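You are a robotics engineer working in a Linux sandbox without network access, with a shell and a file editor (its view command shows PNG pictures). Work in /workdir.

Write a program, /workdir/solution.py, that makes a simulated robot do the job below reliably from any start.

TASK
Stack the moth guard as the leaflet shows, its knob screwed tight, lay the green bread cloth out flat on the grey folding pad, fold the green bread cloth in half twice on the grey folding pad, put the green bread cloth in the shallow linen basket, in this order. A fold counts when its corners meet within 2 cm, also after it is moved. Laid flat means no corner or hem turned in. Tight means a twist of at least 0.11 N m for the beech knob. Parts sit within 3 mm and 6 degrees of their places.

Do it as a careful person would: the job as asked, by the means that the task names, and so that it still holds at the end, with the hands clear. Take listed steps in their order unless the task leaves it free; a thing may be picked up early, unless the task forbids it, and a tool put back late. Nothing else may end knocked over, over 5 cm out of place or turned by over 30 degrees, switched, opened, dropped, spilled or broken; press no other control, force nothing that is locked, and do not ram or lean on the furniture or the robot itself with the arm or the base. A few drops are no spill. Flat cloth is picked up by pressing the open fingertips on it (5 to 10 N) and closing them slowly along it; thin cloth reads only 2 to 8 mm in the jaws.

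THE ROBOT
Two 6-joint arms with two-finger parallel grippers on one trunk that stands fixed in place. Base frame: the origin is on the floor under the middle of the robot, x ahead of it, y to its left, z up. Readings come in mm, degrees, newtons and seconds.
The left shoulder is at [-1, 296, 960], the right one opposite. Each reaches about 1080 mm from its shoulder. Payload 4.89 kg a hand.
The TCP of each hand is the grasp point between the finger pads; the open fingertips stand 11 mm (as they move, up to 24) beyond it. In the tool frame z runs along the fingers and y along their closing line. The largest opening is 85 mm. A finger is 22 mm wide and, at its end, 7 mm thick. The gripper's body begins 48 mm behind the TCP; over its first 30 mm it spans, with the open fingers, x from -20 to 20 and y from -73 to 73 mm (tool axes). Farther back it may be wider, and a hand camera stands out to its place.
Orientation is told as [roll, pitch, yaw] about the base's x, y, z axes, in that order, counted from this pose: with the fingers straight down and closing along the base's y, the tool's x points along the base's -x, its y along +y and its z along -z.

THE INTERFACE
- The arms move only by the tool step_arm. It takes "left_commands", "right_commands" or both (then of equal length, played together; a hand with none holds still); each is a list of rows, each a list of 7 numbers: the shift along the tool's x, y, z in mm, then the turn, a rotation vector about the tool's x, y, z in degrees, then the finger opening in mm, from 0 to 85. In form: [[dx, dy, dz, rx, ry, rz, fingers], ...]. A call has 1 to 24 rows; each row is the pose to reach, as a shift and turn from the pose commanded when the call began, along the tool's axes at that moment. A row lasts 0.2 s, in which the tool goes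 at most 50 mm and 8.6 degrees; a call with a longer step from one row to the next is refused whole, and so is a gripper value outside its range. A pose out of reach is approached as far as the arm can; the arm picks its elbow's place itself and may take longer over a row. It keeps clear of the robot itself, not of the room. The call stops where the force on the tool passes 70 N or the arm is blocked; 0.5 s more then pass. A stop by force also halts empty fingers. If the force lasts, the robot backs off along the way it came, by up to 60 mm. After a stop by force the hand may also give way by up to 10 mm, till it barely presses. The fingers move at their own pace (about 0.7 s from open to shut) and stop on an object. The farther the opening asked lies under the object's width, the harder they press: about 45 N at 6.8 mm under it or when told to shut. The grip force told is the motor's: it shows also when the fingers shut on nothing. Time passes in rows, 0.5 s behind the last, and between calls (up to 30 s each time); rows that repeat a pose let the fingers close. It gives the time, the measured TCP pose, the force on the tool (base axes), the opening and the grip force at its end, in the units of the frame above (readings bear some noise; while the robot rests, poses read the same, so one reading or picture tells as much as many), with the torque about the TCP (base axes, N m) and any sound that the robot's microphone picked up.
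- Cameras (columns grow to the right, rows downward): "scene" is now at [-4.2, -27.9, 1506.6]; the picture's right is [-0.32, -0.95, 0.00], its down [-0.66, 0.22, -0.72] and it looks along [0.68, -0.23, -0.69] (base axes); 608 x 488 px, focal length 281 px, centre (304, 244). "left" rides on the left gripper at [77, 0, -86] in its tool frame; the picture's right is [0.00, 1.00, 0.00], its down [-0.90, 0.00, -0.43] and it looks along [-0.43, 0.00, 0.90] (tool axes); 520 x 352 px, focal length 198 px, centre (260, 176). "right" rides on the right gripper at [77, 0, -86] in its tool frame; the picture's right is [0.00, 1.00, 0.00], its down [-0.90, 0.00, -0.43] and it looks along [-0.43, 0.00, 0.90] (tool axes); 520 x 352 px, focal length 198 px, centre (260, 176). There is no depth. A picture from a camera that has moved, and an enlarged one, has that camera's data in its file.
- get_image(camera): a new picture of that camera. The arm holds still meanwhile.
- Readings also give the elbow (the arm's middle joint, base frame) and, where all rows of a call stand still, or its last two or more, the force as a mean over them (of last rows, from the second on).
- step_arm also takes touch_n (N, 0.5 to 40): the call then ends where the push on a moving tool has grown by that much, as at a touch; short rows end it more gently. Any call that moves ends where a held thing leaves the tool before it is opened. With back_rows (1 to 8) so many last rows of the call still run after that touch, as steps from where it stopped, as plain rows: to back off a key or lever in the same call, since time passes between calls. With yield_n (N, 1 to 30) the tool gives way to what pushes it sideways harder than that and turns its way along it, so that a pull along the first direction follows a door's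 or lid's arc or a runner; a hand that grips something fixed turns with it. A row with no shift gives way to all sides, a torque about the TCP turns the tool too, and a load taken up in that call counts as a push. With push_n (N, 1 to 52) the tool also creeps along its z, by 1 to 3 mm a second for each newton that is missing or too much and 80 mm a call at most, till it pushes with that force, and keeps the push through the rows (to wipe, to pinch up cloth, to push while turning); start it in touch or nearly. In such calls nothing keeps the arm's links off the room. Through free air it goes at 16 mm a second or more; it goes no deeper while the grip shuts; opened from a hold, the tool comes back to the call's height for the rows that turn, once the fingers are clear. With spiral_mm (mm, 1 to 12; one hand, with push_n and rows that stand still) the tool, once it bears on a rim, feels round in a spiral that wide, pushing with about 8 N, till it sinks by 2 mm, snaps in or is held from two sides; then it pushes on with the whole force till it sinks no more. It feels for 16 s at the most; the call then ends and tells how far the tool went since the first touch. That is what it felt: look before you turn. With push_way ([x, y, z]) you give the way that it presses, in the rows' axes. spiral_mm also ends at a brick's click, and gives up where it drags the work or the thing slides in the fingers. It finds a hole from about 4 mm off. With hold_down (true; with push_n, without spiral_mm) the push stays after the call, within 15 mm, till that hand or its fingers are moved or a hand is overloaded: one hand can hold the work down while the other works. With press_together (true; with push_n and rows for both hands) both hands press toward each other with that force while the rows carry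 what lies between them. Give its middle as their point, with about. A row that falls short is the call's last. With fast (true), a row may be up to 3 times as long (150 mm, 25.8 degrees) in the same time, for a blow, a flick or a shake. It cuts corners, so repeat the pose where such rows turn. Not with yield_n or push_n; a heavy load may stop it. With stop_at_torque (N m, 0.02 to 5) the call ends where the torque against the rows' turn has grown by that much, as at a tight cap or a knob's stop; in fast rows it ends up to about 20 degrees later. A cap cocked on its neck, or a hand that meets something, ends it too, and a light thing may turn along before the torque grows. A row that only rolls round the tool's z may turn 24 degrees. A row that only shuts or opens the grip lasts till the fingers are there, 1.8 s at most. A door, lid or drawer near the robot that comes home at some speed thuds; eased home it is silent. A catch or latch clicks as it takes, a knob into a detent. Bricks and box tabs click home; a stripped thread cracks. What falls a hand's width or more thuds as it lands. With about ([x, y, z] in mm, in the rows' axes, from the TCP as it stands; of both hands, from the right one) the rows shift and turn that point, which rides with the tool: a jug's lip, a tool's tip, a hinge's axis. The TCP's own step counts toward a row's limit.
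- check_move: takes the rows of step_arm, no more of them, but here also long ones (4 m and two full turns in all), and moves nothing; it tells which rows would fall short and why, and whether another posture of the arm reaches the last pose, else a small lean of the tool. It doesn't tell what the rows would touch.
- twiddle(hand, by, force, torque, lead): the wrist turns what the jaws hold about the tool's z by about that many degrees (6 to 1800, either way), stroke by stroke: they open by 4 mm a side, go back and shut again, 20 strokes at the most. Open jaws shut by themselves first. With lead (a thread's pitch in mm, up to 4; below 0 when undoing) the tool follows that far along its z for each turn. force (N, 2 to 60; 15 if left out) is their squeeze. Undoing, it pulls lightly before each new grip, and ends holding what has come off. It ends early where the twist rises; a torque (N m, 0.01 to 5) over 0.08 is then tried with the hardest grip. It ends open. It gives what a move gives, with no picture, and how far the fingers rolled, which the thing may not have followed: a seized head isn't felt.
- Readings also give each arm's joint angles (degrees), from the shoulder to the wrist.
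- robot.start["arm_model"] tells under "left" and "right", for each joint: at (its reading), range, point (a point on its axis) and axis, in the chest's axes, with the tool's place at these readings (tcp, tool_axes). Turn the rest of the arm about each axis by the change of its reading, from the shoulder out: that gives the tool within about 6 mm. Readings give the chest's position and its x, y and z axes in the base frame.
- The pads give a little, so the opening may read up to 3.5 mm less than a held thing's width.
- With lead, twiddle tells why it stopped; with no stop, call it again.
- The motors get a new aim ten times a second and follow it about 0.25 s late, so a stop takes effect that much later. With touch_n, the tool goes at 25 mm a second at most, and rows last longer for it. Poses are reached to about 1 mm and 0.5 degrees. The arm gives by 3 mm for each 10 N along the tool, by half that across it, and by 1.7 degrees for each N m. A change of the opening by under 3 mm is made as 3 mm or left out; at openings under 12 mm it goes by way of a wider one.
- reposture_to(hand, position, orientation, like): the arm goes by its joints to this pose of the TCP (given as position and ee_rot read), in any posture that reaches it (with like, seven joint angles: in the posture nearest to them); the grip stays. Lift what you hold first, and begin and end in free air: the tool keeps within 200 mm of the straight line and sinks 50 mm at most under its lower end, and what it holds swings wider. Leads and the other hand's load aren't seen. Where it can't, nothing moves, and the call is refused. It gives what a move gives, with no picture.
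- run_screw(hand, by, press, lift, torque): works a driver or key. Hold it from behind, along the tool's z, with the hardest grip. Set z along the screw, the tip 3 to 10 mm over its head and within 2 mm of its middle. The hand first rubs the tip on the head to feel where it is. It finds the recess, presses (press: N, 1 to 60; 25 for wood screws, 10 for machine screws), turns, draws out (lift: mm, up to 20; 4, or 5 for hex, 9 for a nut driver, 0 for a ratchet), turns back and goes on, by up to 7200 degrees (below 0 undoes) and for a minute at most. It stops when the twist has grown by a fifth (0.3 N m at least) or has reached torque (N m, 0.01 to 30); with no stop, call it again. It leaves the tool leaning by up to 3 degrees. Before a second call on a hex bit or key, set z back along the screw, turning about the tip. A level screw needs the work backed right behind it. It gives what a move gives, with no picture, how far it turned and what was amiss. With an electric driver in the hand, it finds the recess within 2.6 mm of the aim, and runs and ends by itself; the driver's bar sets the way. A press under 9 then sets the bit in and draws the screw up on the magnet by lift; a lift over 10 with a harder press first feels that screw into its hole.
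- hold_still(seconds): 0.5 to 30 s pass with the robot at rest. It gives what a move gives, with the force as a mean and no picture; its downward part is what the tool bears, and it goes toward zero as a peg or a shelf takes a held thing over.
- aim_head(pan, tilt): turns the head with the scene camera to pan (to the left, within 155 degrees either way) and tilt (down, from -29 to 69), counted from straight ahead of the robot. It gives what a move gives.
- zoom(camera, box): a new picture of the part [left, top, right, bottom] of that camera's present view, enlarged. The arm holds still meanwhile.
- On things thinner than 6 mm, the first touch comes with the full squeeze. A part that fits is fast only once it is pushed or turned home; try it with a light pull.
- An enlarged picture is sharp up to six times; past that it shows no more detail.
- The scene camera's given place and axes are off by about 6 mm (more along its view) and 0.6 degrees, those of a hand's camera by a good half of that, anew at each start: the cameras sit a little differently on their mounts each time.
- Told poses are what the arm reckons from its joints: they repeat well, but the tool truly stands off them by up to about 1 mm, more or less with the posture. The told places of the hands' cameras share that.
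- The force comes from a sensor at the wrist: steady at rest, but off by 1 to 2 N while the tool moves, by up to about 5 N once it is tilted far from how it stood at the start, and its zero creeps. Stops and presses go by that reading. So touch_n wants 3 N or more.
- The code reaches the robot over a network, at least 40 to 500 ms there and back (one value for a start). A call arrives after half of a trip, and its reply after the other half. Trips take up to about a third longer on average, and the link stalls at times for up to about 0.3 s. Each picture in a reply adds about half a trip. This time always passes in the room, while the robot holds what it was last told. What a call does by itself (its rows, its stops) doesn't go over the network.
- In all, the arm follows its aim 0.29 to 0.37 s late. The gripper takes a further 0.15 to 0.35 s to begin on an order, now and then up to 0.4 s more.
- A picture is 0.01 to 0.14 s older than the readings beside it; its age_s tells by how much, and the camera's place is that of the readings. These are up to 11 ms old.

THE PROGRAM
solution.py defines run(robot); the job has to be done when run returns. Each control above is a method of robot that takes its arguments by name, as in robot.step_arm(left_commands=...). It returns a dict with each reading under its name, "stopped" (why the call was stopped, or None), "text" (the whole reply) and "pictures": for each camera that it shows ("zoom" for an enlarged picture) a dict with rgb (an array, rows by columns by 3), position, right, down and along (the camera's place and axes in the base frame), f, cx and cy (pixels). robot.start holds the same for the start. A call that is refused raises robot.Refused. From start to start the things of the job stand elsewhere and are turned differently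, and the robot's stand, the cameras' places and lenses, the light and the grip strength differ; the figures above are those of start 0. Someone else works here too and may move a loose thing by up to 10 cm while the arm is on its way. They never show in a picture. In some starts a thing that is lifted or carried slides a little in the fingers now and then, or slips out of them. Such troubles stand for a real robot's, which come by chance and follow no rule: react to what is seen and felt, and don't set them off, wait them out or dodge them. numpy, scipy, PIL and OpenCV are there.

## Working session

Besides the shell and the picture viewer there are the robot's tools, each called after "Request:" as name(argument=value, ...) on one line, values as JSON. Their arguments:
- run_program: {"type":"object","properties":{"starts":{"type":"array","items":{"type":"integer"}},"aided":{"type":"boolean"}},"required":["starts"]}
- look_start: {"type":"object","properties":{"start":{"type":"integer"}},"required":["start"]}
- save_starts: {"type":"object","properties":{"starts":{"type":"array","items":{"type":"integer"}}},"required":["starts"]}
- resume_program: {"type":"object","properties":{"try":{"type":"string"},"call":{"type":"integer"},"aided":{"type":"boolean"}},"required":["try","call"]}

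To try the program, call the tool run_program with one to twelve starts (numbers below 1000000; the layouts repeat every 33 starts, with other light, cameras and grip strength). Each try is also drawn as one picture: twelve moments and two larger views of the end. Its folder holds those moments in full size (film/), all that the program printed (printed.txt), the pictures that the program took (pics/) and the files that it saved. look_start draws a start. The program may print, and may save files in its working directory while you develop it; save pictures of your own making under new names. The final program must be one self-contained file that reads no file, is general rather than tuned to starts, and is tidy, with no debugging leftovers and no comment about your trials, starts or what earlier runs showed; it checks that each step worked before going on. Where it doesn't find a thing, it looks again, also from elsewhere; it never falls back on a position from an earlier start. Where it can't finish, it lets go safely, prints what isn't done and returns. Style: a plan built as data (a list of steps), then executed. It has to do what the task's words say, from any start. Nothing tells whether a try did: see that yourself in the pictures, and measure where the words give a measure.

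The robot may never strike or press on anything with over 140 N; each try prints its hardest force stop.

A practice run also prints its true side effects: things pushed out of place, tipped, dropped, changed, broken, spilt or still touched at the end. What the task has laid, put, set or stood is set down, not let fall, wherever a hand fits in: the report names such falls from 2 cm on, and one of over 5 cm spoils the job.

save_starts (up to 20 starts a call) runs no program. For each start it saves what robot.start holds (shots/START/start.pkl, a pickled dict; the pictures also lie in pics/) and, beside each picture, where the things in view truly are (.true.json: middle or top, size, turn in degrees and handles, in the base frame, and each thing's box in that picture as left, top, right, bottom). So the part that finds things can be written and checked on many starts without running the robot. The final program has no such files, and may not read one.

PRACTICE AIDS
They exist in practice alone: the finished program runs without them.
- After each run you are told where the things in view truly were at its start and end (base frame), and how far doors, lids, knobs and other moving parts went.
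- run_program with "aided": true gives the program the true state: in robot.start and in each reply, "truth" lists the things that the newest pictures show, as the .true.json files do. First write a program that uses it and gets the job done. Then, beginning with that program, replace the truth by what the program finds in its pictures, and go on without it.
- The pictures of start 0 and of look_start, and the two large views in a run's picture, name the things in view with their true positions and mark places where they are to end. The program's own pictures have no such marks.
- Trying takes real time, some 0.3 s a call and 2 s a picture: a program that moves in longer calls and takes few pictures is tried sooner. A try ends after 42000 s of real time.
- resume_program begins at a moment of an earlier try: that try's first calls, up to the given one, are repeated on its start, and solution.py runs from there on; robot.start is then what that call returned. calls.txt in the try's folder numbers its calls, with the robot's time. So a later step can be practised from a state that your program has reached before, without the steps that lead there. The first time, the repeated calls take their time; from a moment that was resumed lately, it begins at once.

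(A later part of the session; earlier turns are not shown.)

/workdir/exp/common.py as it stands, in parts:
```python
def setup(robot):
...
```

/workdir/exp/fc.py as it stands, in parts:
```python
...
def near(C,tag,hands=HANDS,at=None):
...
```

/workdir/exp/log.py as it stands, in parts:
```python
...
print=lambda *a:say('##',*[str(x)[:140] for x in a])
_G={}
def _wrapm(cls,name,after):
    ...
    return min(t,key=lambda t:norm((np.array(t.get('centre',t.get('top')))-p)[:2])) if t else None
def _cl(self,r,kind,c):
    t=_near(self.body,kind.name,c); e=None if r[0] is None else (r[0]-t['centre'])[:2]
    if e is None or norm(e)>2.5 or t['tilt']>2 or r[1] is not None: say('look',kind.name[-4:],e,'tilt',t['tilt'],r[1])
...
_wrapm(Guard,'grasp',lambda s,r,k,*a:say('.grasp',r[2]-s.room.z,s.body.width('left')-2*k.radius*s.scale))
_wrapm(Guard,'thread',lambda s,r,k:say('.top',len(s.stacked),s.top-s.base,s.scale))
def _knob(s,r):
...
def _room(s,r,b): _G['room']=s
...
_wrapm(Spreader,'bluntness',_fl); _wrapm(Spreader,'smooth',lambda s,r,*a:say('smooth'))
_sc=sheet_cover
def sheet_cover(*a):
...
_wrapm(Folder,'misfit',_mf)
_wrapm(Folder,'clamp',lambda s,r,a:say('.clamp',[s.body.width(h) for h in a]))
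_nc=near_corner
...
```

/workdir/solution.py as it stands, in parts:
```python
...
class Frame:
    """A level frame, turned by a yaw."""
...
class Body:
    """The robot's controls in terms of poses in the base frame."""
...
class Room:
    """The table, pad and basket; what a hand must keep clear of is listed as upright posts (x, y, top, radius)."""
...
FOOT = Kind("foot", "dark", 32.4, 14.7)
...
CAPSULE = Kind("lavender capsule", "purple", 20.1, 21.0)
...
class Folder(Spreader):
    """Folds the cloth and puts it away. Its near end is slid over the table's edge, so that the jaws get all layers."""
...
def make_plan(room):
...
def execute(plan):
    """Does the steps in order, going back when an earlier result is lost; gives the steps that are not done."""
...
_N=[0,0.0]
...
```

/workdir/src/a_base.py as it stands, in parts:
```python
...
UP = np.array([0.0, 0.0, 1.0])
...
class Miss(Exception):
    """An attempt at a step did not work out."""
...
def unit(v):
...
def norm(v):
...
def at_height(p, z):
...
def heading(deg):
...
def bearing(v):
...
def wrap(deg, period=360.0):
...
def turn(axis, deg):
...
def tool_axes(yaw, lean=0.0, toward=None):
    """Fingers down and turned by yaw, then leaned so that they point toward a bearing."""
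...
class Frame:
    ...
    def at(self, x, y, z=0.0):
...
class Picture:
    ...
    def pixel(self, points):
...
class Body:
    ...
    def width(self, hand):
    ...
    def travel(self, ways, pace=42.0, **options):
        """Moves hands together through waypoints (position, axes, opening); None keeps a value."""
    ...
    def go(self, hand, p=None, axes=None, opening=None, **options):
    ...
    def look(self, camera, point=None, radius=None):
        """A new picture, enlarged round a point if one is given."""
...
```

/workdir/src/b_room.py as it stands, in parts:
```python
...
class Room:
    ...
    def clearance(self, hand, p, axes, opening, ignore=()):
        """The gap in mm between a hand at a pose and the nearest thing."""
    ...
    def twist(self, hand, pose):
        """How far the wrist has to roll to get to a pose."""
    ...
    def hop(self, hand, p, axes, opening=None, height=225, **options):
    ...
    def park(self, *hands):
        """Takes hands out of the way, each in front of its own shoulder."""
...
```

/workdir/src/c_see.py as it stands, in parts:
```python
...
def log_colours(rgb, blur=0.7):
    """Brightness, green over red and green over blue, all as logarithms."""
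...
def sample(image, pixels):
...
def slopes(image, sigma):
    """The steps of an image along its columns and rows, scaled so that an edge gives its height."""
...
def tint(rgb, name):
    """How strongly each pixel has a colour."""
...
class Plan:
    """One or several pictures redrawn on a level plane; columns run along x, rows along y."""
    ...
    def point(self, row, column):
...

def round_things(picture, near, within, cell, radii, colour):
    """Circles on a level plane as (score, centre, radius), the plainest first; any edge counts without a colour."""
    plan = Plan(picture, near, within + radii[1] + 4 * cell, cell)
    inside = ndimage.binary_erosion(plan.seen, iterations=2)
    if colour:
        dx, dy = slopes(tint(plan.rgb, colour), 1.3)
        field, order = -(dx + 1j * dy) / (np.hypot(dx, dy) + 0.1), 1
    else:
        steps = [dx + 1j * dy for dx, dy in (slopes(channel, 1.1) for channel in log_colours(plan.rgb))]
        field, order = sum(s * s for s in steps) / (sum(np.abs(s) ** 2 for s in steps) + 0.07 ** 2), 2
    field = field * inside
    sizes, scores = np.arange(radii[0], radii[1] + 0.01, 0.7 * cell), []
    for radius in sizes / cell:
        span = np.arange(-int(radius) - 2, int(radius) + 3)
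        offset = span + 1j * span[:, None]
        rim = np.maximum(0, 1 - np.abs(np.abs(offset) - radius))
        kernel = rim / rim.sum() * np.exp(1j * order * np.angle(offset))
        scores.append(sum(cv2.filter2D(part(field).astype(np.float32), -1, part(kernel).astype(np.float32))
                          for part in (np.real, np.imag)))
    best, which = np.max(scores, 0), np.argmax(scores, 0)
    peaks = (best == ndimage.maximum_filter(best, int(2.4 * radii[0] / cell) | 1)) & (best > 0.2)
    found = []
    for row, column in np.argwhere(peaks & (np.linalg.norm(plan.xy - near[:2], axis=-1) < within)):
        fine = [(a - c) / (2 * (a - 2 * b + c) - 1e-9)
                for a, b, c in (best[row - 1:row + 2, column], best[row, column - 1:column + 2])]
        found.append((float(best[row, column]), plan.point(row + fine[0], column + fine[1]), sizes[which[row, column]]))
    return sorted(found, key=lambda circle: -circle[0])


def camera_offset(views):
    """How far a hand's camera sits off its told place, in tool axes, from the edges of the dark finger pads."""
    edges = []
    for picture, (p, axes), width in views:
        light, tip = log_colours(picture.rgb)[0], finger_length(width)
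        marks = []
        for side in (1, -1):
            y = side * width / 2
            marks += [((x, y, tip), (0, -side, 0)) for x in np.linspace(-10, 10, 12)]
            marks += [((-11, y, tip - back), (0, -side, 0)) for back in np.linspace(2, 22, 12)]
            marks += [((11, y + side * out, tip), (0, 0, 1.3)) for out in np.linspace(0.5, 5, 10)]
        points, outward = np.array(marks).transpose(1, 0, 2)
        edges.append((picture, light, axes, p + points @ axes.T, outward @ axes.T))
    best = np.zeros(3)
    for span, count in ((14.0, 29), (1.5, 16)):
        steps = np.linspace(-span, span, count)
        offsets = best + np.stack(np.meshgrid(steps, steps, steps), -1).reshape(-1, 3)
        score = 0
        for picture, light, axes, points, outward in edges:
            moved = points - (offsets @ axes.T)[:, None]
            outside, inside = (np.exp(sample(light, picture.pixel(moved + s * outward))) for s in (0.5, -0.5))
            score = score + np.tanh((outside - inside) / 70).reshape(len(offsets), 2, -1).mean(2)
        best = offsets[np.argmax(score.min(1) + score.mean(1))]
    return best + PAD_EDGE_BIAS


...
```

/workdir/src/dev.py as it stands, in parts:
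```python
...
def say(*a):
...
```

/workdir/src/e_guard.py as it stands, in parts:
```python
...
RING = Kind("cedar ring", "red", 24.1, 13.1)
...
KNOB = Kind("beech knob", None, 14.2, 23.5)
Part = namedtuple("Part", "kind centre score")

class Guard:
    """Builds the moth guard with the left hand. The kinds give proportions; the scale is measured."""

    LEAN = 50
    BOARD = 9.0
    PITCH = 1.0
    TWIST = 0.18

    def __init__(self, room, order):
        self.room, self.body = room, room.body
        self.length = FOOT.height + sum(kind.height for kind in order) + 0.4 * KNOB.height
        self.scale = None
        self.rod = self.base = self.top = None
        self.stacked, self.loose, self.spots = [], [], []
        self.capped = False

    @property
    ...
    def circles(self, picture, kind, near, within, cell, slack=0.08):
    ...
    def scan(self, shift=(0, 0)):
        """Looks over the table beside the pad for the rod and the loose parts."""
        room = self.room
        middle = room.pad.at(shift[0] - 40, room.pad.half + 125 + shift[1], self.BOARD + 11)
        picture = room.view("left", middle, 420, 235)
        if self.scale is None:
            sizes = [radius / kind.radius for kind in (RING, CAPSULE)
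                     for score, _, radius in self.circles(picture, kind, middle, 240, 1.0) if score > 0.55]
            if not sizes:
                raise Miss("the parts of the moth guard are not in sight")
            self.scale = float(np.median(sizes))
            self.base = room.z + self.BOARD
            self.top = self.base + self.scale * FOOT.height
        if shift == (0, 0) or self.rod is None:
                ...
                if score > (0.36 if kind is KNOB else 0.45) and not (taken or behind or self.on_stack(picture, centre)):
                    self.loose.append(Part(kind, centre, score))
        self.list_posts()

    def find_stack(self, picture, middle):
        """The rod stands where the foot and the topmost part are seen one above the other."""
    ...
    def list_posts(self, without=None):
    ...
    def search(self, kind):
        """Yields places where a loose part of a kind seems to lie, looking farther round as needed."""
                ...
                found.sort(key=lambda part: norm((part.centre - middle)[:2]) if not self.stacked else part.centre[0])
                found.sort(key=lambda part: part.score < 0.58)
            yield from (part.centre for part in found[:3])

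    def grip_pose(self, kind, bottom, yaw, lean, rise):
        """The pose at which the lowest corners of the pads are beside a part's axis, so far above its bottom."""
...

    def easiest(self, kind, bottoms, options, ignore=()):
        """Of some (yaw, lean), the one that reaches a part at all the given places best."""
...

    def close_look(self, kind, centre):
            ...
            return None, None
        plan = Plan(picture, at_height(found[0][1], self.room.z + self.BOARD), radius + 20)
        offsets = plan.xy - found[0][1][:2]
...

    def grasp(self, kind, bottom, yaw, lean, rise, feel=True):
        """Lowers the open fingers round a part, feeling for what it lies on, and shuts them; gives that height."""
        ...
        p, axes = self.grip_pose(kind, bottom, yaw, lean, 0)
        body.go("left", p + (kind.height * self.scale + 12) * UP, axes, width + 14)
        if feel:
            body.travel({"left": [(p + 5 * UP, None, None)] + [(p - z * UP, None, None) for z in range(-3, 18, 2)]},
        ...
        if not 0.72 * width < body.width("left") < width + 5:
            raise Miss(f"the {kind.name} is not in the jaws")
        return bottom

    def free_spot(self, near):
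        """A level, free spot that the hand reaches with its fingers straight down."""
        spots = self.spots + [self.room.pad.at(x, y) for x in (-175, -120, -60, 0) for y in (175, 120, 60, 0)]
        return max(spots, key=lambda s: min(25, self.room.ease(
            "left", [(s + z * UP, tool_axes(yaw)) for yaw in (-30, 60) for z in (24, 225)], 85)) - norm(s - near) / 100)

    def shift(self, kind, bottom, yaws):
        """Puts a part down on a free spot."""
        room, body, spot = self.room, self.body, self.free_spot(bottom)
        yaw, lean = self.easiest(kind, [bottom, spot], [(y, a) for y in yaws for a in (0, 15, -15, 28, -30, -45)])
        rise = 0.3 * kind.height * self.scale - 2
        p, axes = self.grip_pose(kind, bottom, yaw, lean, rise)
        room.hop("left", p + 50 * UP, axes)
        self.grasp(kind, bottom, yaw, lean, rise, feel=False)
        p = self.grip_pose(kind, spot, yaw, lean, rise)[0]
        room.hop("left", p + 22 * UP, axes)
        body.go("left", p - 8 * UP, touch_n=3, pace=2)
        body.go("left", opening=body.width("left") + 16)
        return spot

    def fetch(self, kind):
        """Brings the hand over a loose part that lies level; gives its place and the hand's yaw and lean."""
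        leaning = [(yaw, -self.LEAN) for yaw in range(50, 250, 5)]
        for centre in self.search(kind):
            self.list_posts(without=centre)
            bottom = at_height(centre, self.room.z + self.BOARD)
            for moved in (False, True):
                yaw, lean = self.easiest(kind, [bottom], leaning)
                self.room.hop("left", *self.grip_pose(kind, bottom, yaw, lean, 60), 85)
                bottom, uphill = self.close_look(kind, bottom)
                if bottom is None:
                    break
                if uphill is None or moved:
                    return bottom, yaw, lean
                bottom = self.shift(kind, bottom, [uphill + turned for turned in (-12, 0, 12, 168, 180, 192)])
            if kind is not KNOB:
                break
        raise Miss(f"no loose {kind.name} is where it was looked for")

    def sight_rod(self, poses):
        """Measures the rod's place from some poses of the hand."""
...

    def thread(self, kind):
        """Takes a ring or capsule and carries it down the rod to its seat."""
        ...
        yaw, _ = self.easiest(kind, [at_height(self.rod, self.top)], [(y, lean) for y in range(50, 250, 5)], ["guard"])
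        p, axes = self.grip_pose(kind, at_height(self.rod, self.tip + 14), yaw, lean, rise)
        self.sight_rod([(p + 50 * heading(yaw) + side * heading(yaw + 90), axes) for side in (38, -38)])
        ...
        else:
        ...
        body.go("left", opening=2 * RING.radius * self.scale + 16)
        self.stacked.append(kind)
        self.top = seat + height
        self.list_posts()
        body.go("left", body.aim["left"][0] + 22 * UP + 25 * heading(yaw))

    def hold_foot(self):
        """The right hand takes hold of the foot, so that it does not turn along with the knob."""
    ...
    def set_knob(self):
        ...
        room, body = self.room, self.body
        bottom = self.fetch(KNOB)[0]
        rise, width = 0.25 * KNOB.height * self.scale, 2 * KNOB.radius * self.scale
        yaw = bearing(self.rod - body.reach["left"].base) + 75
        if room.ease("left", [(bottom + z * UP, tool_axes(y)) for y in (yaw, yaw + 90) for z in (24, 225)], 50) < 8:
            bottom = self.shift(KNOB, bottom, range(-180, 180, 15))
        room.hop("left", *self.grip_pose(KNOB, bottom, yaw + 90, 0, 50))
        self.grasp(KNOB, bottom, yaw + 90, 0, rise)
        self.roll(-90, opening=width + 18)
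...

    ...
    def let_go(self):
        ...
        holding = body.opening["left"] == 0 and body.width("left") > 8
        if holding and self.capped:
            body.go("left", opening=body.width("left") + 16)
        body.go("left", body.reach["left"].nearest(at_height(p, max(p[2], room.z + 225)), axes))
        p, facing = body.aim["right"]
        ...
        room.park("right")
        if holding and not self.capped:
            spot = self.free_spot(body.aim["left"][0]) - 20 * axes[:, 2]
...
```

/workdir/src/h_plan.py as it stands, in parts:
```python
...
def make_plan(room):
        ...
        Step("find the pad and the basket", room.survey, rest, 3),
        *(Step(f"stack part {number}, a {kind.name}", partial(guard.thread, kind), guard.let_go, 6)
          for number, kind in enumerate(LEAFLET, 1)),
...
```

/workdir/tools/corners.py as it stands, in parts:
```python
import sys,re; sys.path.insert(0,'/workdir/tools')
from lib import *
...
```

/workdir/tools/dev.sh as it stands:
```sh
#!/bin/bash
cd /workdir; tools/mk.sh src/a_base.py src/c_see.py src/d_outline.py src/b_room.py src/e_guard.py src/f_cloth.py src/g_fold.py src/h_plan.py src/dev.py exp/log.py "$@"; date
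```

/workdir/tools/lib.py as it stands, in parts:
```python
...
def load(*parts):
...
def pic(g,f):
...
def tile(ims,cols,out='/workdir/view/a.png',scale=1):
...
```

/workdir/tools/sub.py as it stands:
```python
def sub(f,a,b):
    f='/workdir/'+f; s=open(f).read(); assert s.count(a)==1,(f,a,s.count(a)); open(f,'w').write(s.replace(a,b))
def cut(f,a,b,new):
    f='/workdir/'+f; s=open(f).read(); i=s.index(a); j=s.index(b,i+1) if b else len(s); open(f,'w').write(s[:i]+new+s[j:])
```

View /workdir/view/a.png

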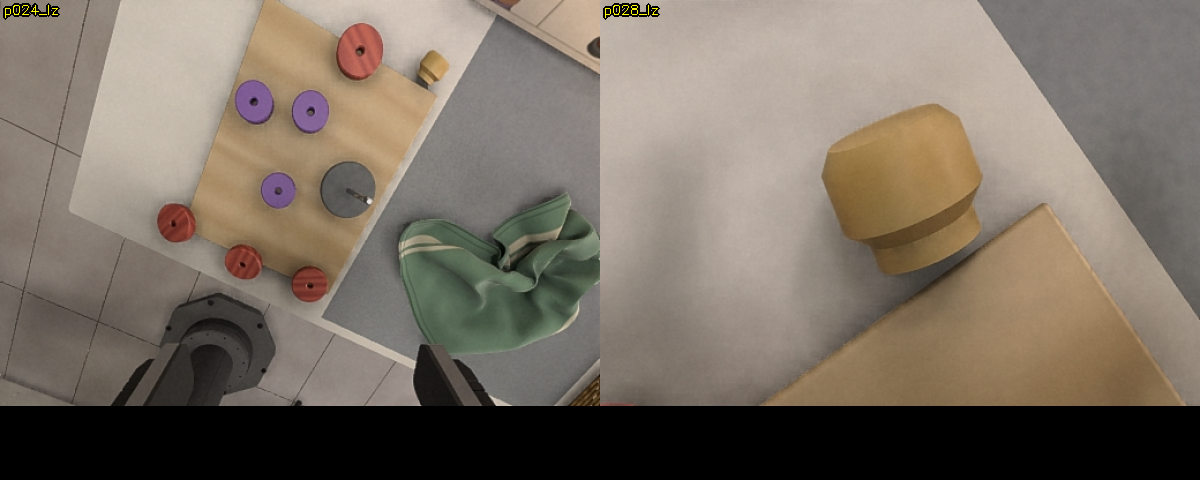

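```bash
cd /workdir && cp src/e_guard.py exp/old_e_guard.py && cp src/c_see.py exp/old_c_see.py && cat > /tmp/e.py <<'E'
import sys; sys.path.insert(0,'/workdir/tools')
from sub import *
cut('src/c_see.py','def round_things','def camera_offset','''def edge_field(plan):
    """The directions of all edges as complex numbers of twice their angle, whichever side is the brighter."""
    steps = [dx + 1j * dy for dx, dy in (slopes(channel, 1.1) for channel in log_colours(plan.rgb))]
    return sum(s * s for s in steps) / (sum(np.abs(s) ** 2 for s in steps) + 0.07 ** 2)


def agreement(plan, field, kernel):
    field = field * ndimage.binary_erosion(plan.seen, iterations=2)
    return sum(cv2.filter2D(part(field).astype(np.float32), -1, part(kernel).astype(np.float32))
               for part in (np.real, np.imag))


def round_things(picture, near, within, cell, radii, colour):
    """Circles on a level plane as (score, centre, radius), the plainest first; any edge counts without a colour."""
    plan = Plan(picture, near, within + radii[1] + 4 * cell, cell)
    if colour:
        dx, dy = slopes(tint(plan.rgb, colour), 1.3)
        field, order = -(dx + 1j * dy) / (np.hypot(dx, dy) + 0.1), 1
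    else:
        field, order = edge_field(plan), 2
    sizes, scores = np.arange(radii[0], radii[1] + 0.01, 0.7 * cell), []
    for radius in sizes / cell:
        span = np.arange(-int(radius) - 2, int(radius) + 3)
        offset = span + 1j * span[:, None]
        rim = np.maximum(0, 1 - np.abs(np.abs(offset) - radius))
        scores.append(agreement(plan, field, rim / rim.sum() * np.exp(1j * order * np.angle(offset))))
    best, which = np.max(scores, 0), np.argmax(scores, 0)
    peaks = (best == ndimage.maximum_filter(best, int(2.4 * radii[0] / cell) | 1)) & (best > 0.2)
    found = []
    for row, column in np.argwhere(peaks & (np.linalg.norm(plan.xy - near[:2], axis=-1) < within)):
        fine = [(a - c) / (2 * (a - 2 * b + c) - 1e-9)
                for a, b, c in (best[row - 1:row + 2, column], best[row, column - 1:column + 2])]
        found.append((float(best[row, column]), plan.point(row + fine[0], column + fine[1]), sizes[which[row, column]]))
    return sorted(found, key=lambda circle: -circle[0])


def turned_thing(picture, near, profile, axes):
    """Fits the outline of a turned piece with a profile of (height, radius); gives the best (score, middle, axis)."""
    plan, sight = Plan(picture, near, 42, 0.5), (near - picture.position) / (near - picture.position)[2]
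    field, fits = edge_field(plan), []
    for axis in axes:
        spokes = Rotation.from_rotvec(np.outer(np.arange(0, 6.2, 0.2), axis)).apply(unit(np.cross(axis, [1, 0, 0])))
        rims = np.array([height * axis + radius * spokes for height, radius in profile])
        rims = np.rint((rims - rims[..., 2:] * sight)[..., :2] / plan.cell).astype(np.int32) + 48
        shape = np.zeros((97, 97), np.uint8)
        for pair in zip(rims, rims[1:]):
            cv2.fillConvexPoly(shape, cv2.convexHull(np.vstack(pair)), 1)
        dx, dy = slopes(shape, 1.0)
        score = agreement(plan, field, (dx + 1j * dy) ** 2 / (dx ** 2 + dy ** 2).sum())
        fits.append((float(score.max()), plan.point(*np.unravel_index(np.argmax(score), score.shape)), axis))
    return max(fits, key=lambda fit: fit[0])


''')
E
python3 /tmp/e.py; cat > /tmp/t.py <<'E'
import sys; sys.path.insert(0,'/workdir/tools')
from lib import *
g=load('a_base.py','c_see.py'); globals().update(g)
PROFILE=np.array([(-11.75,10.3),(-6.5,10.3),(-3.5,14.2),(8,13.4),(11.75,10.5)])
axes=[UP]+[unit(heading(b)+0.32*UP) for b in range(0,360,8)]
ims=[]
for f in sorted(glob.glob('runs/03[2]*/p*_lz.png')+glob.glob('runs/017*/p02*_lz.png')+glob.glob('runs/014*/p*_lz.png')):
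    m=json.load(open(f[:-4]+'.json'))
    k=[t for t in m['truth'] or [] if 'knob' in t['name']]
    if not k: continue
    k=k[0]; p=pic(g,f); c=np.array(k['centre'],float)
    px=p.pixel(c); res=norm(p.position-c)/p.f
    if np.abs(px/p.size-.5).max()>.3 or (res>0.5 and 'start11' not in f): continue
    sc=k['size'][0]/28.4
    s,mid,ax=turned_thing(p,c+[4,-3,0],PROFILE*sc,axes); s0=turned_thing(p,c+[4,-3,0],PROFILE*sc,axes[:1])[0]; s1=turned_thing(p,c+[4,-3,0],PROFILE*sc,[a for a in axes if a@ax<0.7])[0]
    cs=round_things(p,c,20,1.4,[14.2*sc*.92,14.2*sc*1.08],None)
    print(f[5:],round(res,2),k['tilt'],round(s,2),(mid-c).round(1),ax.round(2),'up',round(s0,2),'other',round(s1,2),'circ',round(cs[0][0],2) if cs else None)
    ims.append(Plan(p,c,30,0.3).rgb)
tile(ims[:18],6)
E
python3 /tmp/t.py
```

```text
014_start133/p023_lz.png 0.33 0 0.57 [-1. -1.  0.] [-0.95  0.07  0.3 ] up 0.52 other 0.52 circ 0.49
014_start133/p040_lz.png 0.33 0 0.46 [-5.   0.5  0. ] [0. 0. 1.] up 0.46 other 0.45 circ 0.44
014_start133/p066_lz.png 0.34 0 0.46 [-1.  -1.5  0. ] [-0.95  0.07  0.3 ] up 0.4 other 0.4 circ 0.45
014_start133/p156_lz.png 0.25 0 0.63 [-0.5 -1.5  0. ] [0. 0. 1.] up 0.63 other 0.54 circ 0.57
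014_start35/p023_lz.png 0.34 0 0.45 [7.5 1.  0. ] [-0.84  0.45  0.3 ] up 0.41 other 0.44 circ 0.5
017_start11/p028_lz.png 0.25 72 0.82 [ 0.5 -0.5  0. ] [ 0.94 -0.13  0.3 ] up 0.58 other 0.62 circ 0.79
032_start330/p034_lz.png 0.34 0 0.52 [0. 1. 0.] [0. 0. 1.] up 0.52 other 0.51 circ 0.49
032_start330/p049_lz.png 0.33 0 0.63 [0.5 1.5 0. ] [0. 0. 1.] up 0.63 other 0.57 circ 0.68
032_start330/p051_lz.png 0.32 0 0.63 [0.5 1.  0. ] [0. 0. 1.] up 0.63 other 0.56 circ 0.67
032_start330/p075_lz.png 0.33 0 0.55 [1. 1. 0.] [0. 0. 1.] up 0.55 other 0.51 circ 0.68
032_start330/p077_lz.png 0.33 0 0.62 [0.5 1.  0. ] [0. 0. 1.] up 0.62 other 0.56 circ 0.67
032_start330/p094_lz.png 0.33 0 0.49 [0.  1.5 0. ] [0. 0. 1.] up 0.49 other 0.45 circ 0.51
032_start330/p120_lz.png 0.34 0 0.57 [0. 1. 0.] [0. 0. 1.] up 0.57 other 0.56 circ 0.68
032_start330/p182_lz.png 0.33 0 0.38 [-12.5   8.5   0. ] [-0.36 -0.88  0.3 ] up 0.36 other 0.36 circ 0.49
032_start330/p192_lz.png 0.26 0 0.7 [-0.5 -1.5  0. ] [0. 0. 1.] up 0.7 other 0.52 circ 0.79
032_start330/p200_lz.png 0.26 0 0.7 [-0.5 -1.5  0. ] [0. 0. 1.] up 0.7 other 0.52 circ 0.78
032_start330/p208_lz.png 0.26 0 0.7 [-0.5 -1.   0. ] [0. 0. 1.] up 0.7 other 0.51 circ 0.78
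032_start332/p033_lz.png 0.37 0 0.54 [-1.  0.  0.] [-0.95  0.07  0.3 ] up 0.53 other 0.53 circ 0.59
032_start332/p093_lz.png 0.36 0 0.54 [-1.5  0.   0. ] [-0.95  0.07  0.3 ] up 0.53 other 0.53 circ 0.6
032_start332/p119_lz.png 0.36 0 0.54 [-1.5  0.   0. ] [-0.95  0.07  0.3 ] up 0.52 other 0.52 circ 0.6
032_start332/p164_lz.png 0.26 0 0.59 [ 0.  -1.5  0. ] [0. 0. 1.] up 0.59 other 0.48 circ 0.55
032_start334/p077_lz.png 0.38 0 0.71 [4.5 1.5 0. ] [-0.95  0.07  0.3 ] up 0.68 other 0.68 circ 0.69
032_start335/p034_lz.png 0.37 0 0.53 [6.  0.5 0. ] [-0.93 -0.2   0.3 ] up 0.51 other 0.51 circ 0.57
032_start343/p034_lz.png 0.36 0 0.57 [3. 1. 0.] [-0.93 -0.2   0.3 ] up 0.56 other 0.56 circ 0.53
032_start343/p137_lz.png 0.36 0 0.57 [ 1.5 -0.5  0. ] [-0.95  0.07  0.3 ] up 0.56 other 0.56 circ 0.57
032_start343/p191_lz.png 0.27 0 0.58 [-0.5 -1.5  0. ] [0.73 0.61 0.3 ] up 0.56 other 0.56 circ 0.55
032_start346/p035_lz.png 0.34 0 0.63 [-2.  -2.5  0. ] [0. 0. 1.] up 0.63 other 0.6 circ 0.7
032_start346/p052_lz.png 0.33 0 0.73 [-1.  -2.5  0. ] [0. 0. 1.] up 0.73 other 0.73 circ 0.75
032_start346/p078_lz.png 0.34 0 0.69 [-0.5 -2.   0. ] [0.73 0.61 0.3 ] up 0.68 other 0.68 circ 0.72
032_start346/p095_lz.png 0.33 0 0.71 [-1.  -2.5  0. ] [0. 0. 1.] up 0.71 other 0.7 circ 0.72
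032_start346/p139_lz.png 0.34 0 0.72 [-1.  -2.5  0. ] [0. 0. 1.] up 0.72 other 0.71 circ 0.73
032_start346/p157_lz.png 0.34 0 0.48 [-1.5 -3.   0. ] [ 0.64 -0.71  0.3 ] up 0.48 other 0.48 circ 0.67
032_start346/p166_lz.png 0.26 0 0.77 [ 0. -2.  0.] [0. 0. 1.] up 0.77 other 0.7 circ 0.79
032_start354/p175_lz.png 0.26 0 0.76 [-1.  0.  0.] [0. 0. 1.] up 0.76 other 0.65 circ 0.74
032_start358/p033_lz.png 0.35 0 0.52 [-2.5  0.   0. ] [0. 0. 1.] up 0.52 other 0.52 circ 0.57
032_start358/p075_lz.png 0.35 0 0.5 [0. 2. 0.] [-0.95  0.07  0.3 ] up 0.47 other 0.47 circ 0.55
032_start358/p092_lz.png 0.34 0 0.51 [0.5 2.  0. ] [-0.95  0.07  0.3 ] up 0.48 other 0.48 circ 0.54
032_start358/p163_lz.png 0.26 0 0.49 [ 0. -1.  0.] [0. 0. 1.] up 0.49 other 0.47 circ 0.54
```

View /workdir/view/a.png

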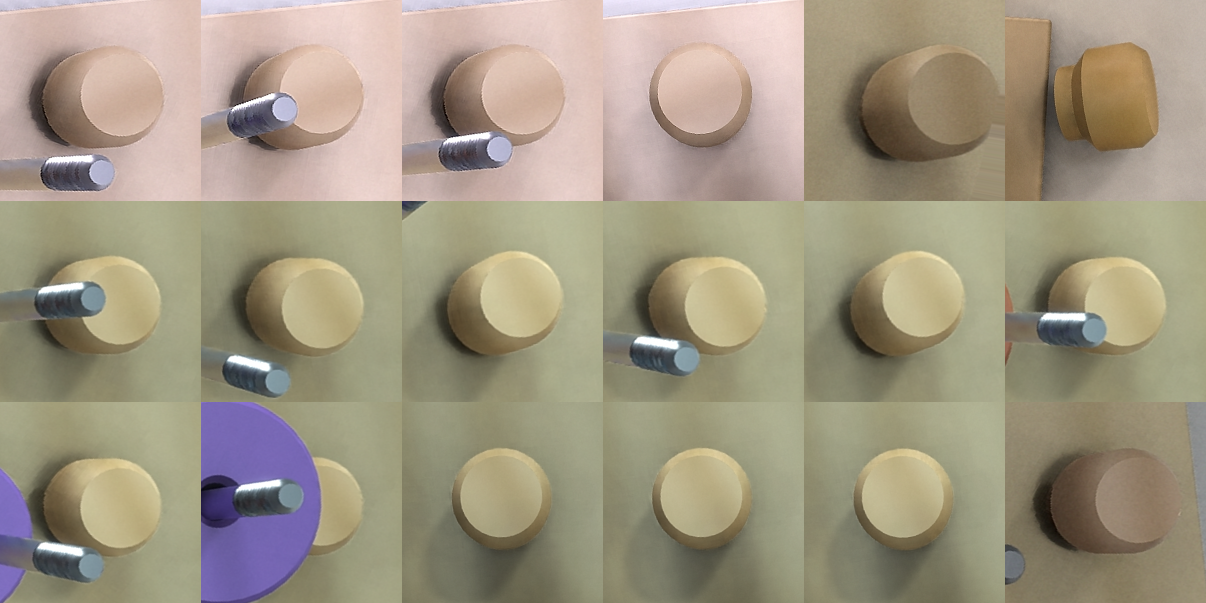

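```bash
cd /workdir && cat > /tmp/e.py <<'E'
import sys; sys.path.insert(0,'/workdir/tools')
from sub import *
sub('src/c_see.py','''        dx, dy = slopes(shape, 1.0)
''','''        if axis @ sight > 0.6:
            cv2.fillConvexPoly(shape, cv2.convexHull(rims[-1]), 2)
        dx, dy = slopes(shape, 1.0)
''')
E
python3 /tmp/e.py; sed -i 's/(8,13.4),(11.75,10.5)/(9,13.4),(11.75,11.5)/; s/res>0.5 and/res>0.3 and/' /tmp/t.py; python3 /tmp/t.py
cat > /tmp/t2.py <<'E'
import sys; sys.path.insert(0,'/workdir/tools')
from lib import *
g=load('a_base.py','c_see.py'); globals().update(g)
for d in sorted(glob.glob('runs/032*')):
    o={}
    for f in sorted(glob.glob(d+'/p*_lz.png'))[:2]:
        p=pic(g,f)
        for t in p.meta['truth']:
            if t['name'].split()[-1] in('ring','capsule','foot') and t['tilt']<3:
                c=at_height(t['centre'],t['foot_top_z'][1] if 'foot' not in t['name'] else t['foot_top_z'][0]+15)
                px=p.pixel([c+13*heading(a) for a in range(0,360,30)])
                if (px>0).all() and (px<p.size).all(): o[t['name'][-4:]]=[round(float(np.median(sample(tint(p.rgb,n),px))),2) for n in('red','purple')]
    print(d,o)
E
python3 /tmp/t2.py; cat runs/032_start335/printed.txt | head; ls runs/032_start335 | grep -v '^p[0-9]'
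```

```text
014_start133/p156_lz.png 0.25 0 0.59 [-0.5 -1.   0. ] [0. 0. 1.] up 0.59 other 0.49 circ 0.57
017_start11/p028_lz.png 0.25 72 0.86 [ 0.  -0.5  0. ] [ 0.94 -0.13  0.3 ] up 0.44 other 0.65 circ 0.79
032_start330/p192_lz.png 0.26 0 0.6 [ 0. -1.  0.] [0. 0. 1.] up 0.6 other 0.48 circ 0.79
032_start330/p200_lz.png 0.26 0 0.6 [-0.5 -1.   0. ] [0. 0. 1.] up 0.6 other 0.48 circ 0.78
032_start330/p208_lz.png 0.26 0 0.59 [-0.5 -1.   0. ] [0. 0. 1.] up 0.59 other 0.49 circ 0.78
032_start332/p164_lz.png 0.26 0 0.55 [-0.5 -1.   0. ] [0. 0. 1.] up 0.55 other 0.43 circ 0.55
032_start343/p191_lz.png 0.27 0 0.54 [-1.  -1.5  0. ] [0.73 0.61 0.3 ] up 0.54 other 0.54 circ 0.55
032_start346/p166_lz.png 0.26 0 0.65 [-0.5 -2.   0. ] [-0.69  0.66  0.3 ] up 0.64 other 0.64 circ 0.79
032_start354/p175_lz.png 0.26 0 0.66 [-1.   0.5  0. ] [0. 0. 1.] up 0.66 other 0.59 circ 0.74
032_start358/p163_lz.png 0.26 0 0.46 [1. 1. 0.] [0. 0. 1.] up 0.46 other 0.44 circ 0.54
runs/032_start330 {'foot': [-0.21, 0.0], 'sule': [-0.18, 0.51], 'ring': [0.29, -0.14]}
runs/032_start332 {'foot': [-0.08, 0.04], 'sule': [-0.11, 0.48], 'ring': [0.34, -0.12]}
runs/032_start334 {'foot': [-0.15, 0.12], 'sule': [-0.21, 0.64], 'ring': [0.41, -0.06]}
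runs/032_start335 {'foot': [-0.18, 0.08], 'sule': [-0.21, 0.53], 'ring': [0.39, -0.0]}
runs/032_start343 {'foot': [-0.04, -0.02], 'ring': [0.37, -0.26], 'sule': [-0.03, 0.39]}
runs/032_start346 {'foot': [-0.11, -0.1], 'ring': [0.33, -0.15], 'sule': [-0.11, 0.45]}
runs/032_start354 {'foot': [0.07, 0.03], 'ring': [0.55, -0.14], 'sule': [-0.0, 0.55]}
runs/032_start358 {'foot': [-0.04, -0.11], 'sule': [-0.01, 0.36], 'ring': [0.43, -0.13]}
calls.jsonl
calls.txt
film
film.png
log.txt
pics
printed.txt
solution.py
```

```bash
cd /workdir && cat > /tmp/e.py <<'E'
import sys; sys.path.insert(0,'/workdir/tools')
from sub import *
cut('src/c_see.py','def turned_thing','    plan, sight = Plan','''def turned_thing(picture, near, profile, tipped):
    """Fits the outline of a turned piece with a profile of (height, radius) that stands upright or, less likely, lies
    tipped by an angle; gives the score, its middle and its axis."""
''')
sub('src/c_see.py','''    for axis in axes:
        spokes = Rotation.from_rotvec(np.outer(np.arange(0, 6.2, 0.2), axis)).apply(unit(np.cross(axis, [1, 0, 0])))
''','''    for lie in [np.eye(3)] + [turn(heading(way), tipped) for way in range(0, 360, 8)]:
        axis, spokes = lie @ UP, np.array([lie @ heading(way) for way in range(0, 360, 12)])
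''')
sub('src/c_see.py','''(dx ** 2 + dy ** 2).sum())
''','''(dx ** 2 + dy ** 2).sum()) + 0.2 * axis[2]
''')
f='src/e_guard.py'
sub(f,'''Part = namedtuple''','''KNOB_PROFILE = np.array([(-11.75, 10.3), (-6.5, 10.3), (-3.5, 14.2), (9.0, 13.4), (11.75, 11.5)])
KNOB_TIPPED = 72
Part = namedtuple''')
sub(f,'''    LEAN = 50
''','''    LEANING = [(yaw, -50, 0) for yaw in range(50, 250, 5)]
''')
sub(f,'''        self.stacked, self.loose, self.spots = [], [], []
        self.capped = False
''','''        self.stacked, self.loose, self.spots, self.tried = [], [], [], []
        self.grip = None
        self.capped = False
''')
sub(f,'''"""Looks over the table beside the pad for the rod and the loose parts."""''','''"""Looks over the table beside the pad for the rod and the loose parts; gives the picture."""''')
sub(f,'''                    self.loose.append(Part(kind, centre, score))
        self.list_posts()
''','''                    self.loose.append(Part(kind, centre, score))
        self.list_posts()
        return picture
''')
sub(f,'''                found.sort(key=lambda part: part.score < 0.58)
            yield from (part.centre for part in found[:3])
''','''                found.sort(key=lambda part: (part.score < 0.58) + sum(norm(part.centre - p) < 20 for p in self.tried))
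            for part in found[:3]:
                self.tried.append(part.centre)
                self.list_posts(without=part.centre)
                yield at_height(part.centre, self.room.z + self.BOARD)
        raise Miss(f"no loose {kind.name} is in sight")
''')
cut(f,'    def easiest','        plan = Plan(picture, at_height(found','''    def easiest(self, kind, bottom, options, ignore=()):
        """Of some (yaw, lean, drawback), the yaw and lean that come down to a part best, and how easy that is."""
        room, rated = self.room, []
        for yaw, lean, drawback in options:
            poses = [self.grip_pose(kind, bottom, yaw, lean, rise) for rise in np.linspace(2, room.z + 205 - bottom[2], 5)]
            ease = room.ease("left", poses, 2 * kind.radius * self.scale + 14, ignore)
            merit = min(ease, 7) - drawback - room.twist("left", poses[0]) / 120 - abs(lean) / 40 + random.random()
            rated.append((merit, yaw, lean, ease))
        return max(rated)[1:]

    def look_at(self, kind, bottom, yaw, lean):
        """A picture of a part from as near as the open hand may come."""
        poses = [self.grip_pose(kind, bottom, yaw, lean, rise) for rise in range(60, 230, 40)]
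        self.room.hop("left", *max(poses, key=lambda pose: min(6, self.room.clearance("left", *pose, 85))), 85)
        return self.body.look("left", bottom + 12 * UP, kind.radius * self.scale + 26)

    def close_look(self, kind, bottom, yaw, lean):
        """The middle of a part's underside, and the way uphill if it lies across the board's edge."""
        picture, radius = self.look_at(kind, bottom, yaw, lean), kind.radius * self.scale
        found = self.circles(picture, kind, bottom + (kind.height * self.scale - 2) * UP, 20, 0.5, 0.11)
        if not found or found[0][0] < 0.45:
            raise Miss(f"the {kind.name} is not where it was")
''')
sub(f,'''        body.go("left", p + (kind.height * self.scale + 12) * UP, axes, width + 14)
''','''        above = p + (kind.height * self.scale + 12) * UP
        body.travel({"left": [(at_height(p, body.aim["left"][0][2]), axes, None), (None, None, width + 14), (above, None, None)]})
''')
cut(f,'''            raise Miss(f"the {kind.name} is not in the jaws")''','    def sight_rod','''            raise Miss(f"the {kind.name} is not in the jaws")
        self.grip = kind, lean, rise
        return bottom

    def set_down(self, turns=range(0, 360, 30)):
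        """Puts the held part on a level, free spot that the hand reaches with its fingers straight down, too.
        The hand's yaw is one of some turns from the way to that spot."""
        room, body, (kind, lean, rise), rated = self.room, self.body, self.grip, []
        for spot in self.spots + [room.pad.at(x, y) for x in (-175, -120, -60, 0) for y in (175, 120, 60, 0)]:
            free = room.ease("left", [(spot + z * UP, tool_axes(yaw)) for yaw in (-30, 60) for z in (24, 225)], 85)
            for yaw in bearing(spot - body.reach["left"].base) + np.array(turns):
                poses = [self.grip_pose(kind, spot, yaw, lean, z) for z in (rise, 100, 200)]
                merit = min(25, free) + 3 * min(6, room.ease("left", poses, 70)) - room.twist("left", poses[0]) / 120
                rated.append((merit - norm(spot - body.aim["left"][0]) / 100, spot, poses[0]))
        _, spot, (p, axes) = max(rated, key=lambda option: option[0])
        room.hop("left", p + 22 * UP, axes)
        body.go("left", p - 8 * UP, touch_n=3, pace=2)
        body.go("left", opening=min(85, body.width("left") + 16))
        self.grip = None
        return spot

    def shift(self, kind, bottom, along=None, tipped=0):
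        """Moves a part to a free spot, gripping it across a bearing if there is room. A knob that lies tipped
        toward that bearing is set upright on the way, or else laid so that it can be."""
        def righted(yaw, lean):
            return lean + tipped * math.cos(math.radians(yaw - (along or 0)))
        options = [(yaw, lean, (0 if along is None else abs(wrap(yaw - along, 180)) / 10) + 9 * (abs(righted(yaw, lean)) > 49))
                   for yaw in (along or 0) + np.arange(0, 360, 180 if tipped else 15) for lean in range(-45, 46, 15)]
        yaw, lean, _ = self.easiest(kind, bottom, options)
        rise = 2 if tipped else 0.3 * kind.height * self.scale - 2
        self.room.hop("left", *self.grip_pose(kind, bottom, yaw, lean, 52), 2 * kind.radius * self.scale + 14)
        self.grasp(kind, bottom, yaw, lean, rise, feel=kind is KNOB)
        if abs(righted(yaw, lean)) > 49:
            return self.set_down((-90, 90))
        self.grip = kind, righted(yaw, lean), rise
        return self.set_down()

    def take(self, kind):
        """Grips a loose ring or capsule, once it lies level and free."""
        bottom = next(self.search(kind))
        for moved in (False, True):
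            yaw, lean, ease = self.easiest(kind, bottom, self.LEANING)
            bottom, uphill = self.close_look(kind, bottom, yaw, lean)
            if moved or uphill is None and ease > -3:
                break
            bottom = self.shift(kind, bottom, uphill)
        self.spots.append(self.grasp(kind, bottom, yaw, lean, 0.5 * kind.height * self.scale - 5))
        if not self.stacked:
            self.scale = (self.body.width("left") + 1.6) / (2 * kind.radius)

    def stand_knob(self, yaw):
        """The place of the knob, once it stands upright where the hand can take it from above."""
        for bottom in self.search(KNOB):
            for _ in range(5):
                picture = self.look_at(KNOB, bottom, *self.easiest(KNOB, bottom, self.LEANING)[:2])
                score, middle, axis = turned_thing(picture, bottom + 11 * UP, KNOB_PROFILE * self.scale, KNOB_TIPPED)
                light = sample(log_colours(picture.rgb, 3)[0], picture.pixel(middle + [(0, 0, 12), (0, 8, 12)]))
                bottom = at_height(middle, bottom[2])
                grips = [(bottom + z * UP, tool_axes(yaw + turned)) for turned in (0, 45, 90) for z in (24, 225)]
                if score < 0.55:
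                    break
                if axis[2] < 0.9:
                    bottom = self.shift(KNOB, bottom + 4 * heading(bearing(axis)), bearing(axis), KNOB_TIPPED)
                elif light[0] < light[1] - 0.4:
                    bottom = self.shift(KNOB, bottom, yaw, 90)
                elif self.room.ease("left", grips, 50) < 8:
                    bottom = self.shift(KNOB, bottom)
                else:
                    return bottom

''')
cut(f,'    def thread','        p, axes = self.grip_pose(kind, at_height(self.rod, self.tip + 14)','''    def ring_on_top(self):
        picture = self.scan()
        pixels = picture.pixel([at_height(self.rod, self.top + 10) + 12 * heading(way) for way in range(0, 360, 20)])
        return np.median(sample(tint(picture.rgb, "red") - tint(picture.rgb, "purple"), pixels)) > 0.23

    def stack(self, kind):
        """Gets a ring or capsule onto the stack. One that has slipped from the jaws may be there already."""
        if not self.grip or self.ring_on_top() != (kind is RING):
            self.grip = None
            self.take(kind)
            self.top = self.thread()
        self.grip = None
        self.stacked.append(kind)
        self.top += kind.height * self.scale
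        self.list_posts()

    def thread(self):
        """Carries the held part down the rod; gives the height of its seat."""
        body, (kind, lean, rise) = self.body, self.grip
        height = kind.height * self.scale
        yaw = self.easiest(kind, at_height(self.rod, self.top), self.LEANING, ["guard"])[0]
''')
sub(f,'''        self.stacked.append(kind)
        self.top = seat + height
        self.list_posts()
        body.go("left", body.aim["left"][0] + 22 * UP + 25 * heading(yaw))
''','''        body.go("left", body.aim["left"][0] + 22 * UP + 25 * heading(yaw))
        return seat
''')
cut(f,'''        bottom = self.fetch(KNOB)[0]''','''        self.grasp(KNOB, bottom, yaw + 90''','''        rise, width = 0.25 * KNOB.height * self.scale, 2 * KNOB.radius * self.scale
        yaw = bearing(self.rod - body.reach["left"].base) + 75
        bottom = self.stand_knob(yaw)
        room.hop("left", *self.grip_pose(KNOB, bottom, yaw + 90, 0, 50), width + 14)
''')
sub(f,'''        if holding and self.capped:
            body.go("left", opening=body.width("left") + 16)
''','''        if holding and (self.capped or not self.grip):
            holding = False
            body.go("left", opening=min(85, body.width("left") + 16))
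''')
cut(f,'''        if holding and not self.capped:''',None,'''        if holding:
            self.set_down()
        room.park("left")
''')
sub('src/h_plan.py','guard.thread','guard.stack')
f='exp/log.py'
sub(f,"def _cl(self,r,kind,c):","def _cl(self,r,kind,c,*a):")
sub(f,"_wrapm(Guard,'thread',","_wrapm(Guard,'shift',lambda s,r,k,b,*a:say('shift',k.name[-4:],*a))\n_wrapm(Guard,'stack',")
sub(f,"_wrapm(Folder,'clamp',lambda s,r,a:","_wrapm(Cloth,'swivel',lambda s,r,m,a,*_:say('swivel',round(a)))\n_wrapm(Spreader,'take_hem',lambda s,r,o:say('hem',r))\n_wrapm(Cloth,'clamp',lambda s,r,a,*_:")
sub(f,"_sc=sheet_cover","_tt=turned_thing\ndef turned_thing(*a):\n    r=_tt(*a); say('knobfit',r[0],r[2][2]); return r\n_sc=sheet_cover")
E
python3 /tmp/e.py; cat tools/mk.sh tools/logs.sh tools/res.sh; cat exp/v1.py | head -20
```

```text
#!/bin/bash
# usage: mk.sh file...   (concatenates into solution.py)
cd /workdir; cat "$@" > solution.py; python3 -m py_compile solution.py
#!/bin/bash
# logs.sh NNN [pattern] : short logs (lines with a leading dot are detail; pattern selects instead)
cd /workdir; r=$1; date
for d in runs/${r}*; do echo -n "== ${d##*start} $(tail -1 $d/log.txt | cut -d']' -f1) "; if [ -n "$2" ]; then grep -E "$2" $d/log.txt; else grep -v "\] \.\|STOP\|took\| str " $d/log.txt; fi | sed 's/^\[ *[0-9]*|\([0-9]*\)|[0-9]*s\]/\1/; s/Could not [^:]*://; s/the //g; s/  */ /g' | cut -c1-${W:-60} | awk '{k=$0; sub(/^[0-9]+/,"",k); if(k!=p)print; p=k}' | paste -sd'|'; done
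#!/bin/bash
# res.sh rundir exp/X.py : dev build with the room of an earlier try
cd /workdir; python3 - $1 <<'P' > exp/_room.py
import sys,re
L=open(f'runs/{sys.argv[1]}/log.txt').read()
g=lambda p:re.search(p,L).group(1)
print("_R=dict(off=[%s],pad=%s,yaw=%s,basket=%s)"%(g(r'offset (.*)').replace(' ',','),g(r'grey folding pad (\[.*?\])'),g(r'PAD (\S+)'),g(r'basket (\[.*?\])')))
print('''def setup(robot):
    b=Body(robot); room=Room(b); b.camera_offset=dict(zip(HANDS,np.array(_R['off'],float)))
    def sq(c,yaw,half):
        q=Square.__new__(Square); q.centre=np.array(c,float); q.yaw=yaw; q.half=half; q.x,q.y=heading(yaw),heading(yaw+90); return q
    room.pad=pad=sq(_R['pad'],_R['yaw'],220); room.z=pad.centre[2]; room.basket=sq(_R['basket'],0,130)
    say('offset',*b.camera_offset.values()); say('grey folding pad',pad.centre); say('PAD',pad.yaw); say('basket',room.basket.centre)
    f=truth(b,'moth guard foot'); c=f[0]['centre'] if f else room.pad.at(-45,275)
    room.posts['guard']=[(*c[:2],room.z+25,35),(*c[:2],room.z+175,26)]
    b.scene=b.look('scene')
    for h in HANDS:
        if b.width(h)<12: b.opening[h]=0
    return b,room''')
P
tools/dev.sh exp/_room.py "${@:2}"
_V=_START%12
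Folder.OVERHANG=(18.0,21.0)[_V//6]
_IRON=_V%2; _CARRY='ABK'[_V%3]
def iron(self,quad):
    a,b=quad.corners[2],quad.corners[3]
    for t in (0.1,0.35,0.65,0.9):
        self.press({'right':(a+t*(b-a)-8*heading(quad.yaw),quad.yaw)},38)
        p=self.body.aim['right'][0]; self.body.travel({'right':[(p-4*UP,None,None)]*3+[(p+30*UP,None,None)]})
_fa=Folder.fold_again
def fold_again(self):
    if _IRON: iron(self,self.inspect(2)); say('IRON')
    _fa(self)
Folder.fold_again=fold_again
def stow(self):
    room, body, edge = self.room, self.body, self.edge
    room.find_basket(); quad=self.inspect(4); say('CARRY',_CARRY)
    angle={'A':180,'B':90,'K':-45}[_CARRY]
    self.press({'right':(quad.middle,quad.yaw-angle/2)},85)
    self.glide(['right'],quad.middle,edge.at(160,20),edge.yaw+angle*1.03-quad.yaw)
    if _CARRY=='K':
```

```bash
cd /workdir && cat >> exp/log.py <<'E'
def _ser(v):
    if isinstance(v,np.ndarray): return f"np.array({v.tolist()})"
    if isinstance(v,Kind): return {FOOT:'FOOT',RING:'RING',CAPSULE:'CAPSULE',KNOB:'KNOB'}[v]
    if isinstance(v,Part): return "Part(%s)"%','.join(map(_ser,v))
    if isinstance(v,Frame): return f"_fr({_ser(v.centre)},{float(v.yaw)},{getattr(v,'half',0)})"
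    if isinstance(v,dict): return "{%s}"%','.join(f"{k!r}:{_ser(x)}" for k,x in v.items() if k not in('room','body'))
    if isinstance(v,(list,tuple)): return "[%s]"%','.join(map(_ser,v))
    return repr(v.item() if isinstance(v,np.generic) else v)
def _fr(c,y,h):
    f=Frame(c,y); f.half=h; f.score=1; return f
_wrapm(Guard,'__init__',lambda s,r,*a:_G.update(G=s)); _wrapm(Cloth,'__init__',lambda s,r,*a:_G.update(C=s))
_c1=Body.call
def _dump(self,name,**k):
    if 'C' in _G:
        s=_ser({'room':vars(_G['room']),'G':vars(_G['G']),'C':vars(_G['C'])}.items().__class__ and [vars(_G['room']),vars(_G['G']),vars(_G['C']),dict(camera_offset=self.camera_offset,opening=self.opening)])
        if s!=_G.get('last'): _G['last']=s; open('state.txt','a').write(f"{_N[0]} {s}\n")
    return _c1(self,name,**k)
Body.call=_dump
E
sed -i "s/_ser({'room':vars(_G\['room'\]),'G':vars(_G\['G'\]),'C':vars(_G\['C'\])}.items().__class__ and \[/_ser([/" exp/log.py
cat > tools/res.sh <<'E'
#!/bin/bash
# res.sh rundir call exp/X.py : dev build with the state of an earlier try; setup(robot) gives room, plan
cd /workdir; python3 - $1 $2 <<'P' > exp/_room.py
import sys
s=[l.split(' ',1)[1] for l in open(f'runs/{sys.argv[1]}/state.txt') if int(l.split(' ',1)[0])<=int(sys.argv[2])][-1]
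print(f'''def setup(robot):
    _N[0]={sys.argv[2]}; b=Body(robot); room=Room(b); plan=make_plan(room)
    for o,d in zip((room,_G['G'],_G['C'],b),{s.strip()}): vars(o).update(d)
    return room,plan''')
P
tools/dev.sh exp/_room.py "${@:3}"
E
cat > exp/mix.py <<'E'
# guard only for starts 495..527, cloth only otherwise
_LIMIT=3000
_c2=Body.call
def _timed(self,name,**k):
    if _time.time()-_T0>_LIMIT: raise RuntimeError('time')
    return _c2(self,name,**k)
Body.call=_timed
if _START%2:
    Folder.way_in=lambda s,inner,near,L:[(inner-30,L+60),(inner-25,L-8),(inner-65,L-20),(inner-110,.7*L),(near+25,.35*L),(near,13)]
def _run(robot):
    room=Room(Body(robot)); plan=make_plan(room); execute(plan[:2])
    if _START//1000%2==0: part=plan[2:10]
    else:
        part=plan[10:]; c=room.pad.at(-70,275); room.posts['guard']=[(*c[:2],room.z+25,40),(*c[:2],room.z+175,35)]
    try: say('LEFT',[s.goal[:12] for s in execute(part)][:1])
    except RuntimeError: say('TIME')
E
tools/dev.sh exp/mix.py; python3 -m pyflakes solution.py 2>&1 | head; python3 -c "
exec(open('/workdir/solution.py').read())"; python3 -c "print([(s,s%33) for s in (506,520,525,516,519,1027,1036,1054,1028,1035,1051,1040)])"
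```

```text
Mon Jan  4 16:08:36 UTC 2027
python3.13: No module named pyflakes
[(506, 11), (520, 25), (525, 30), (516, 21), (519, 24), (1027, 4), (1036, 13), (1054, 31), (1028, 5), (1035, 12), (1051, 28), (1040, 17)]
```

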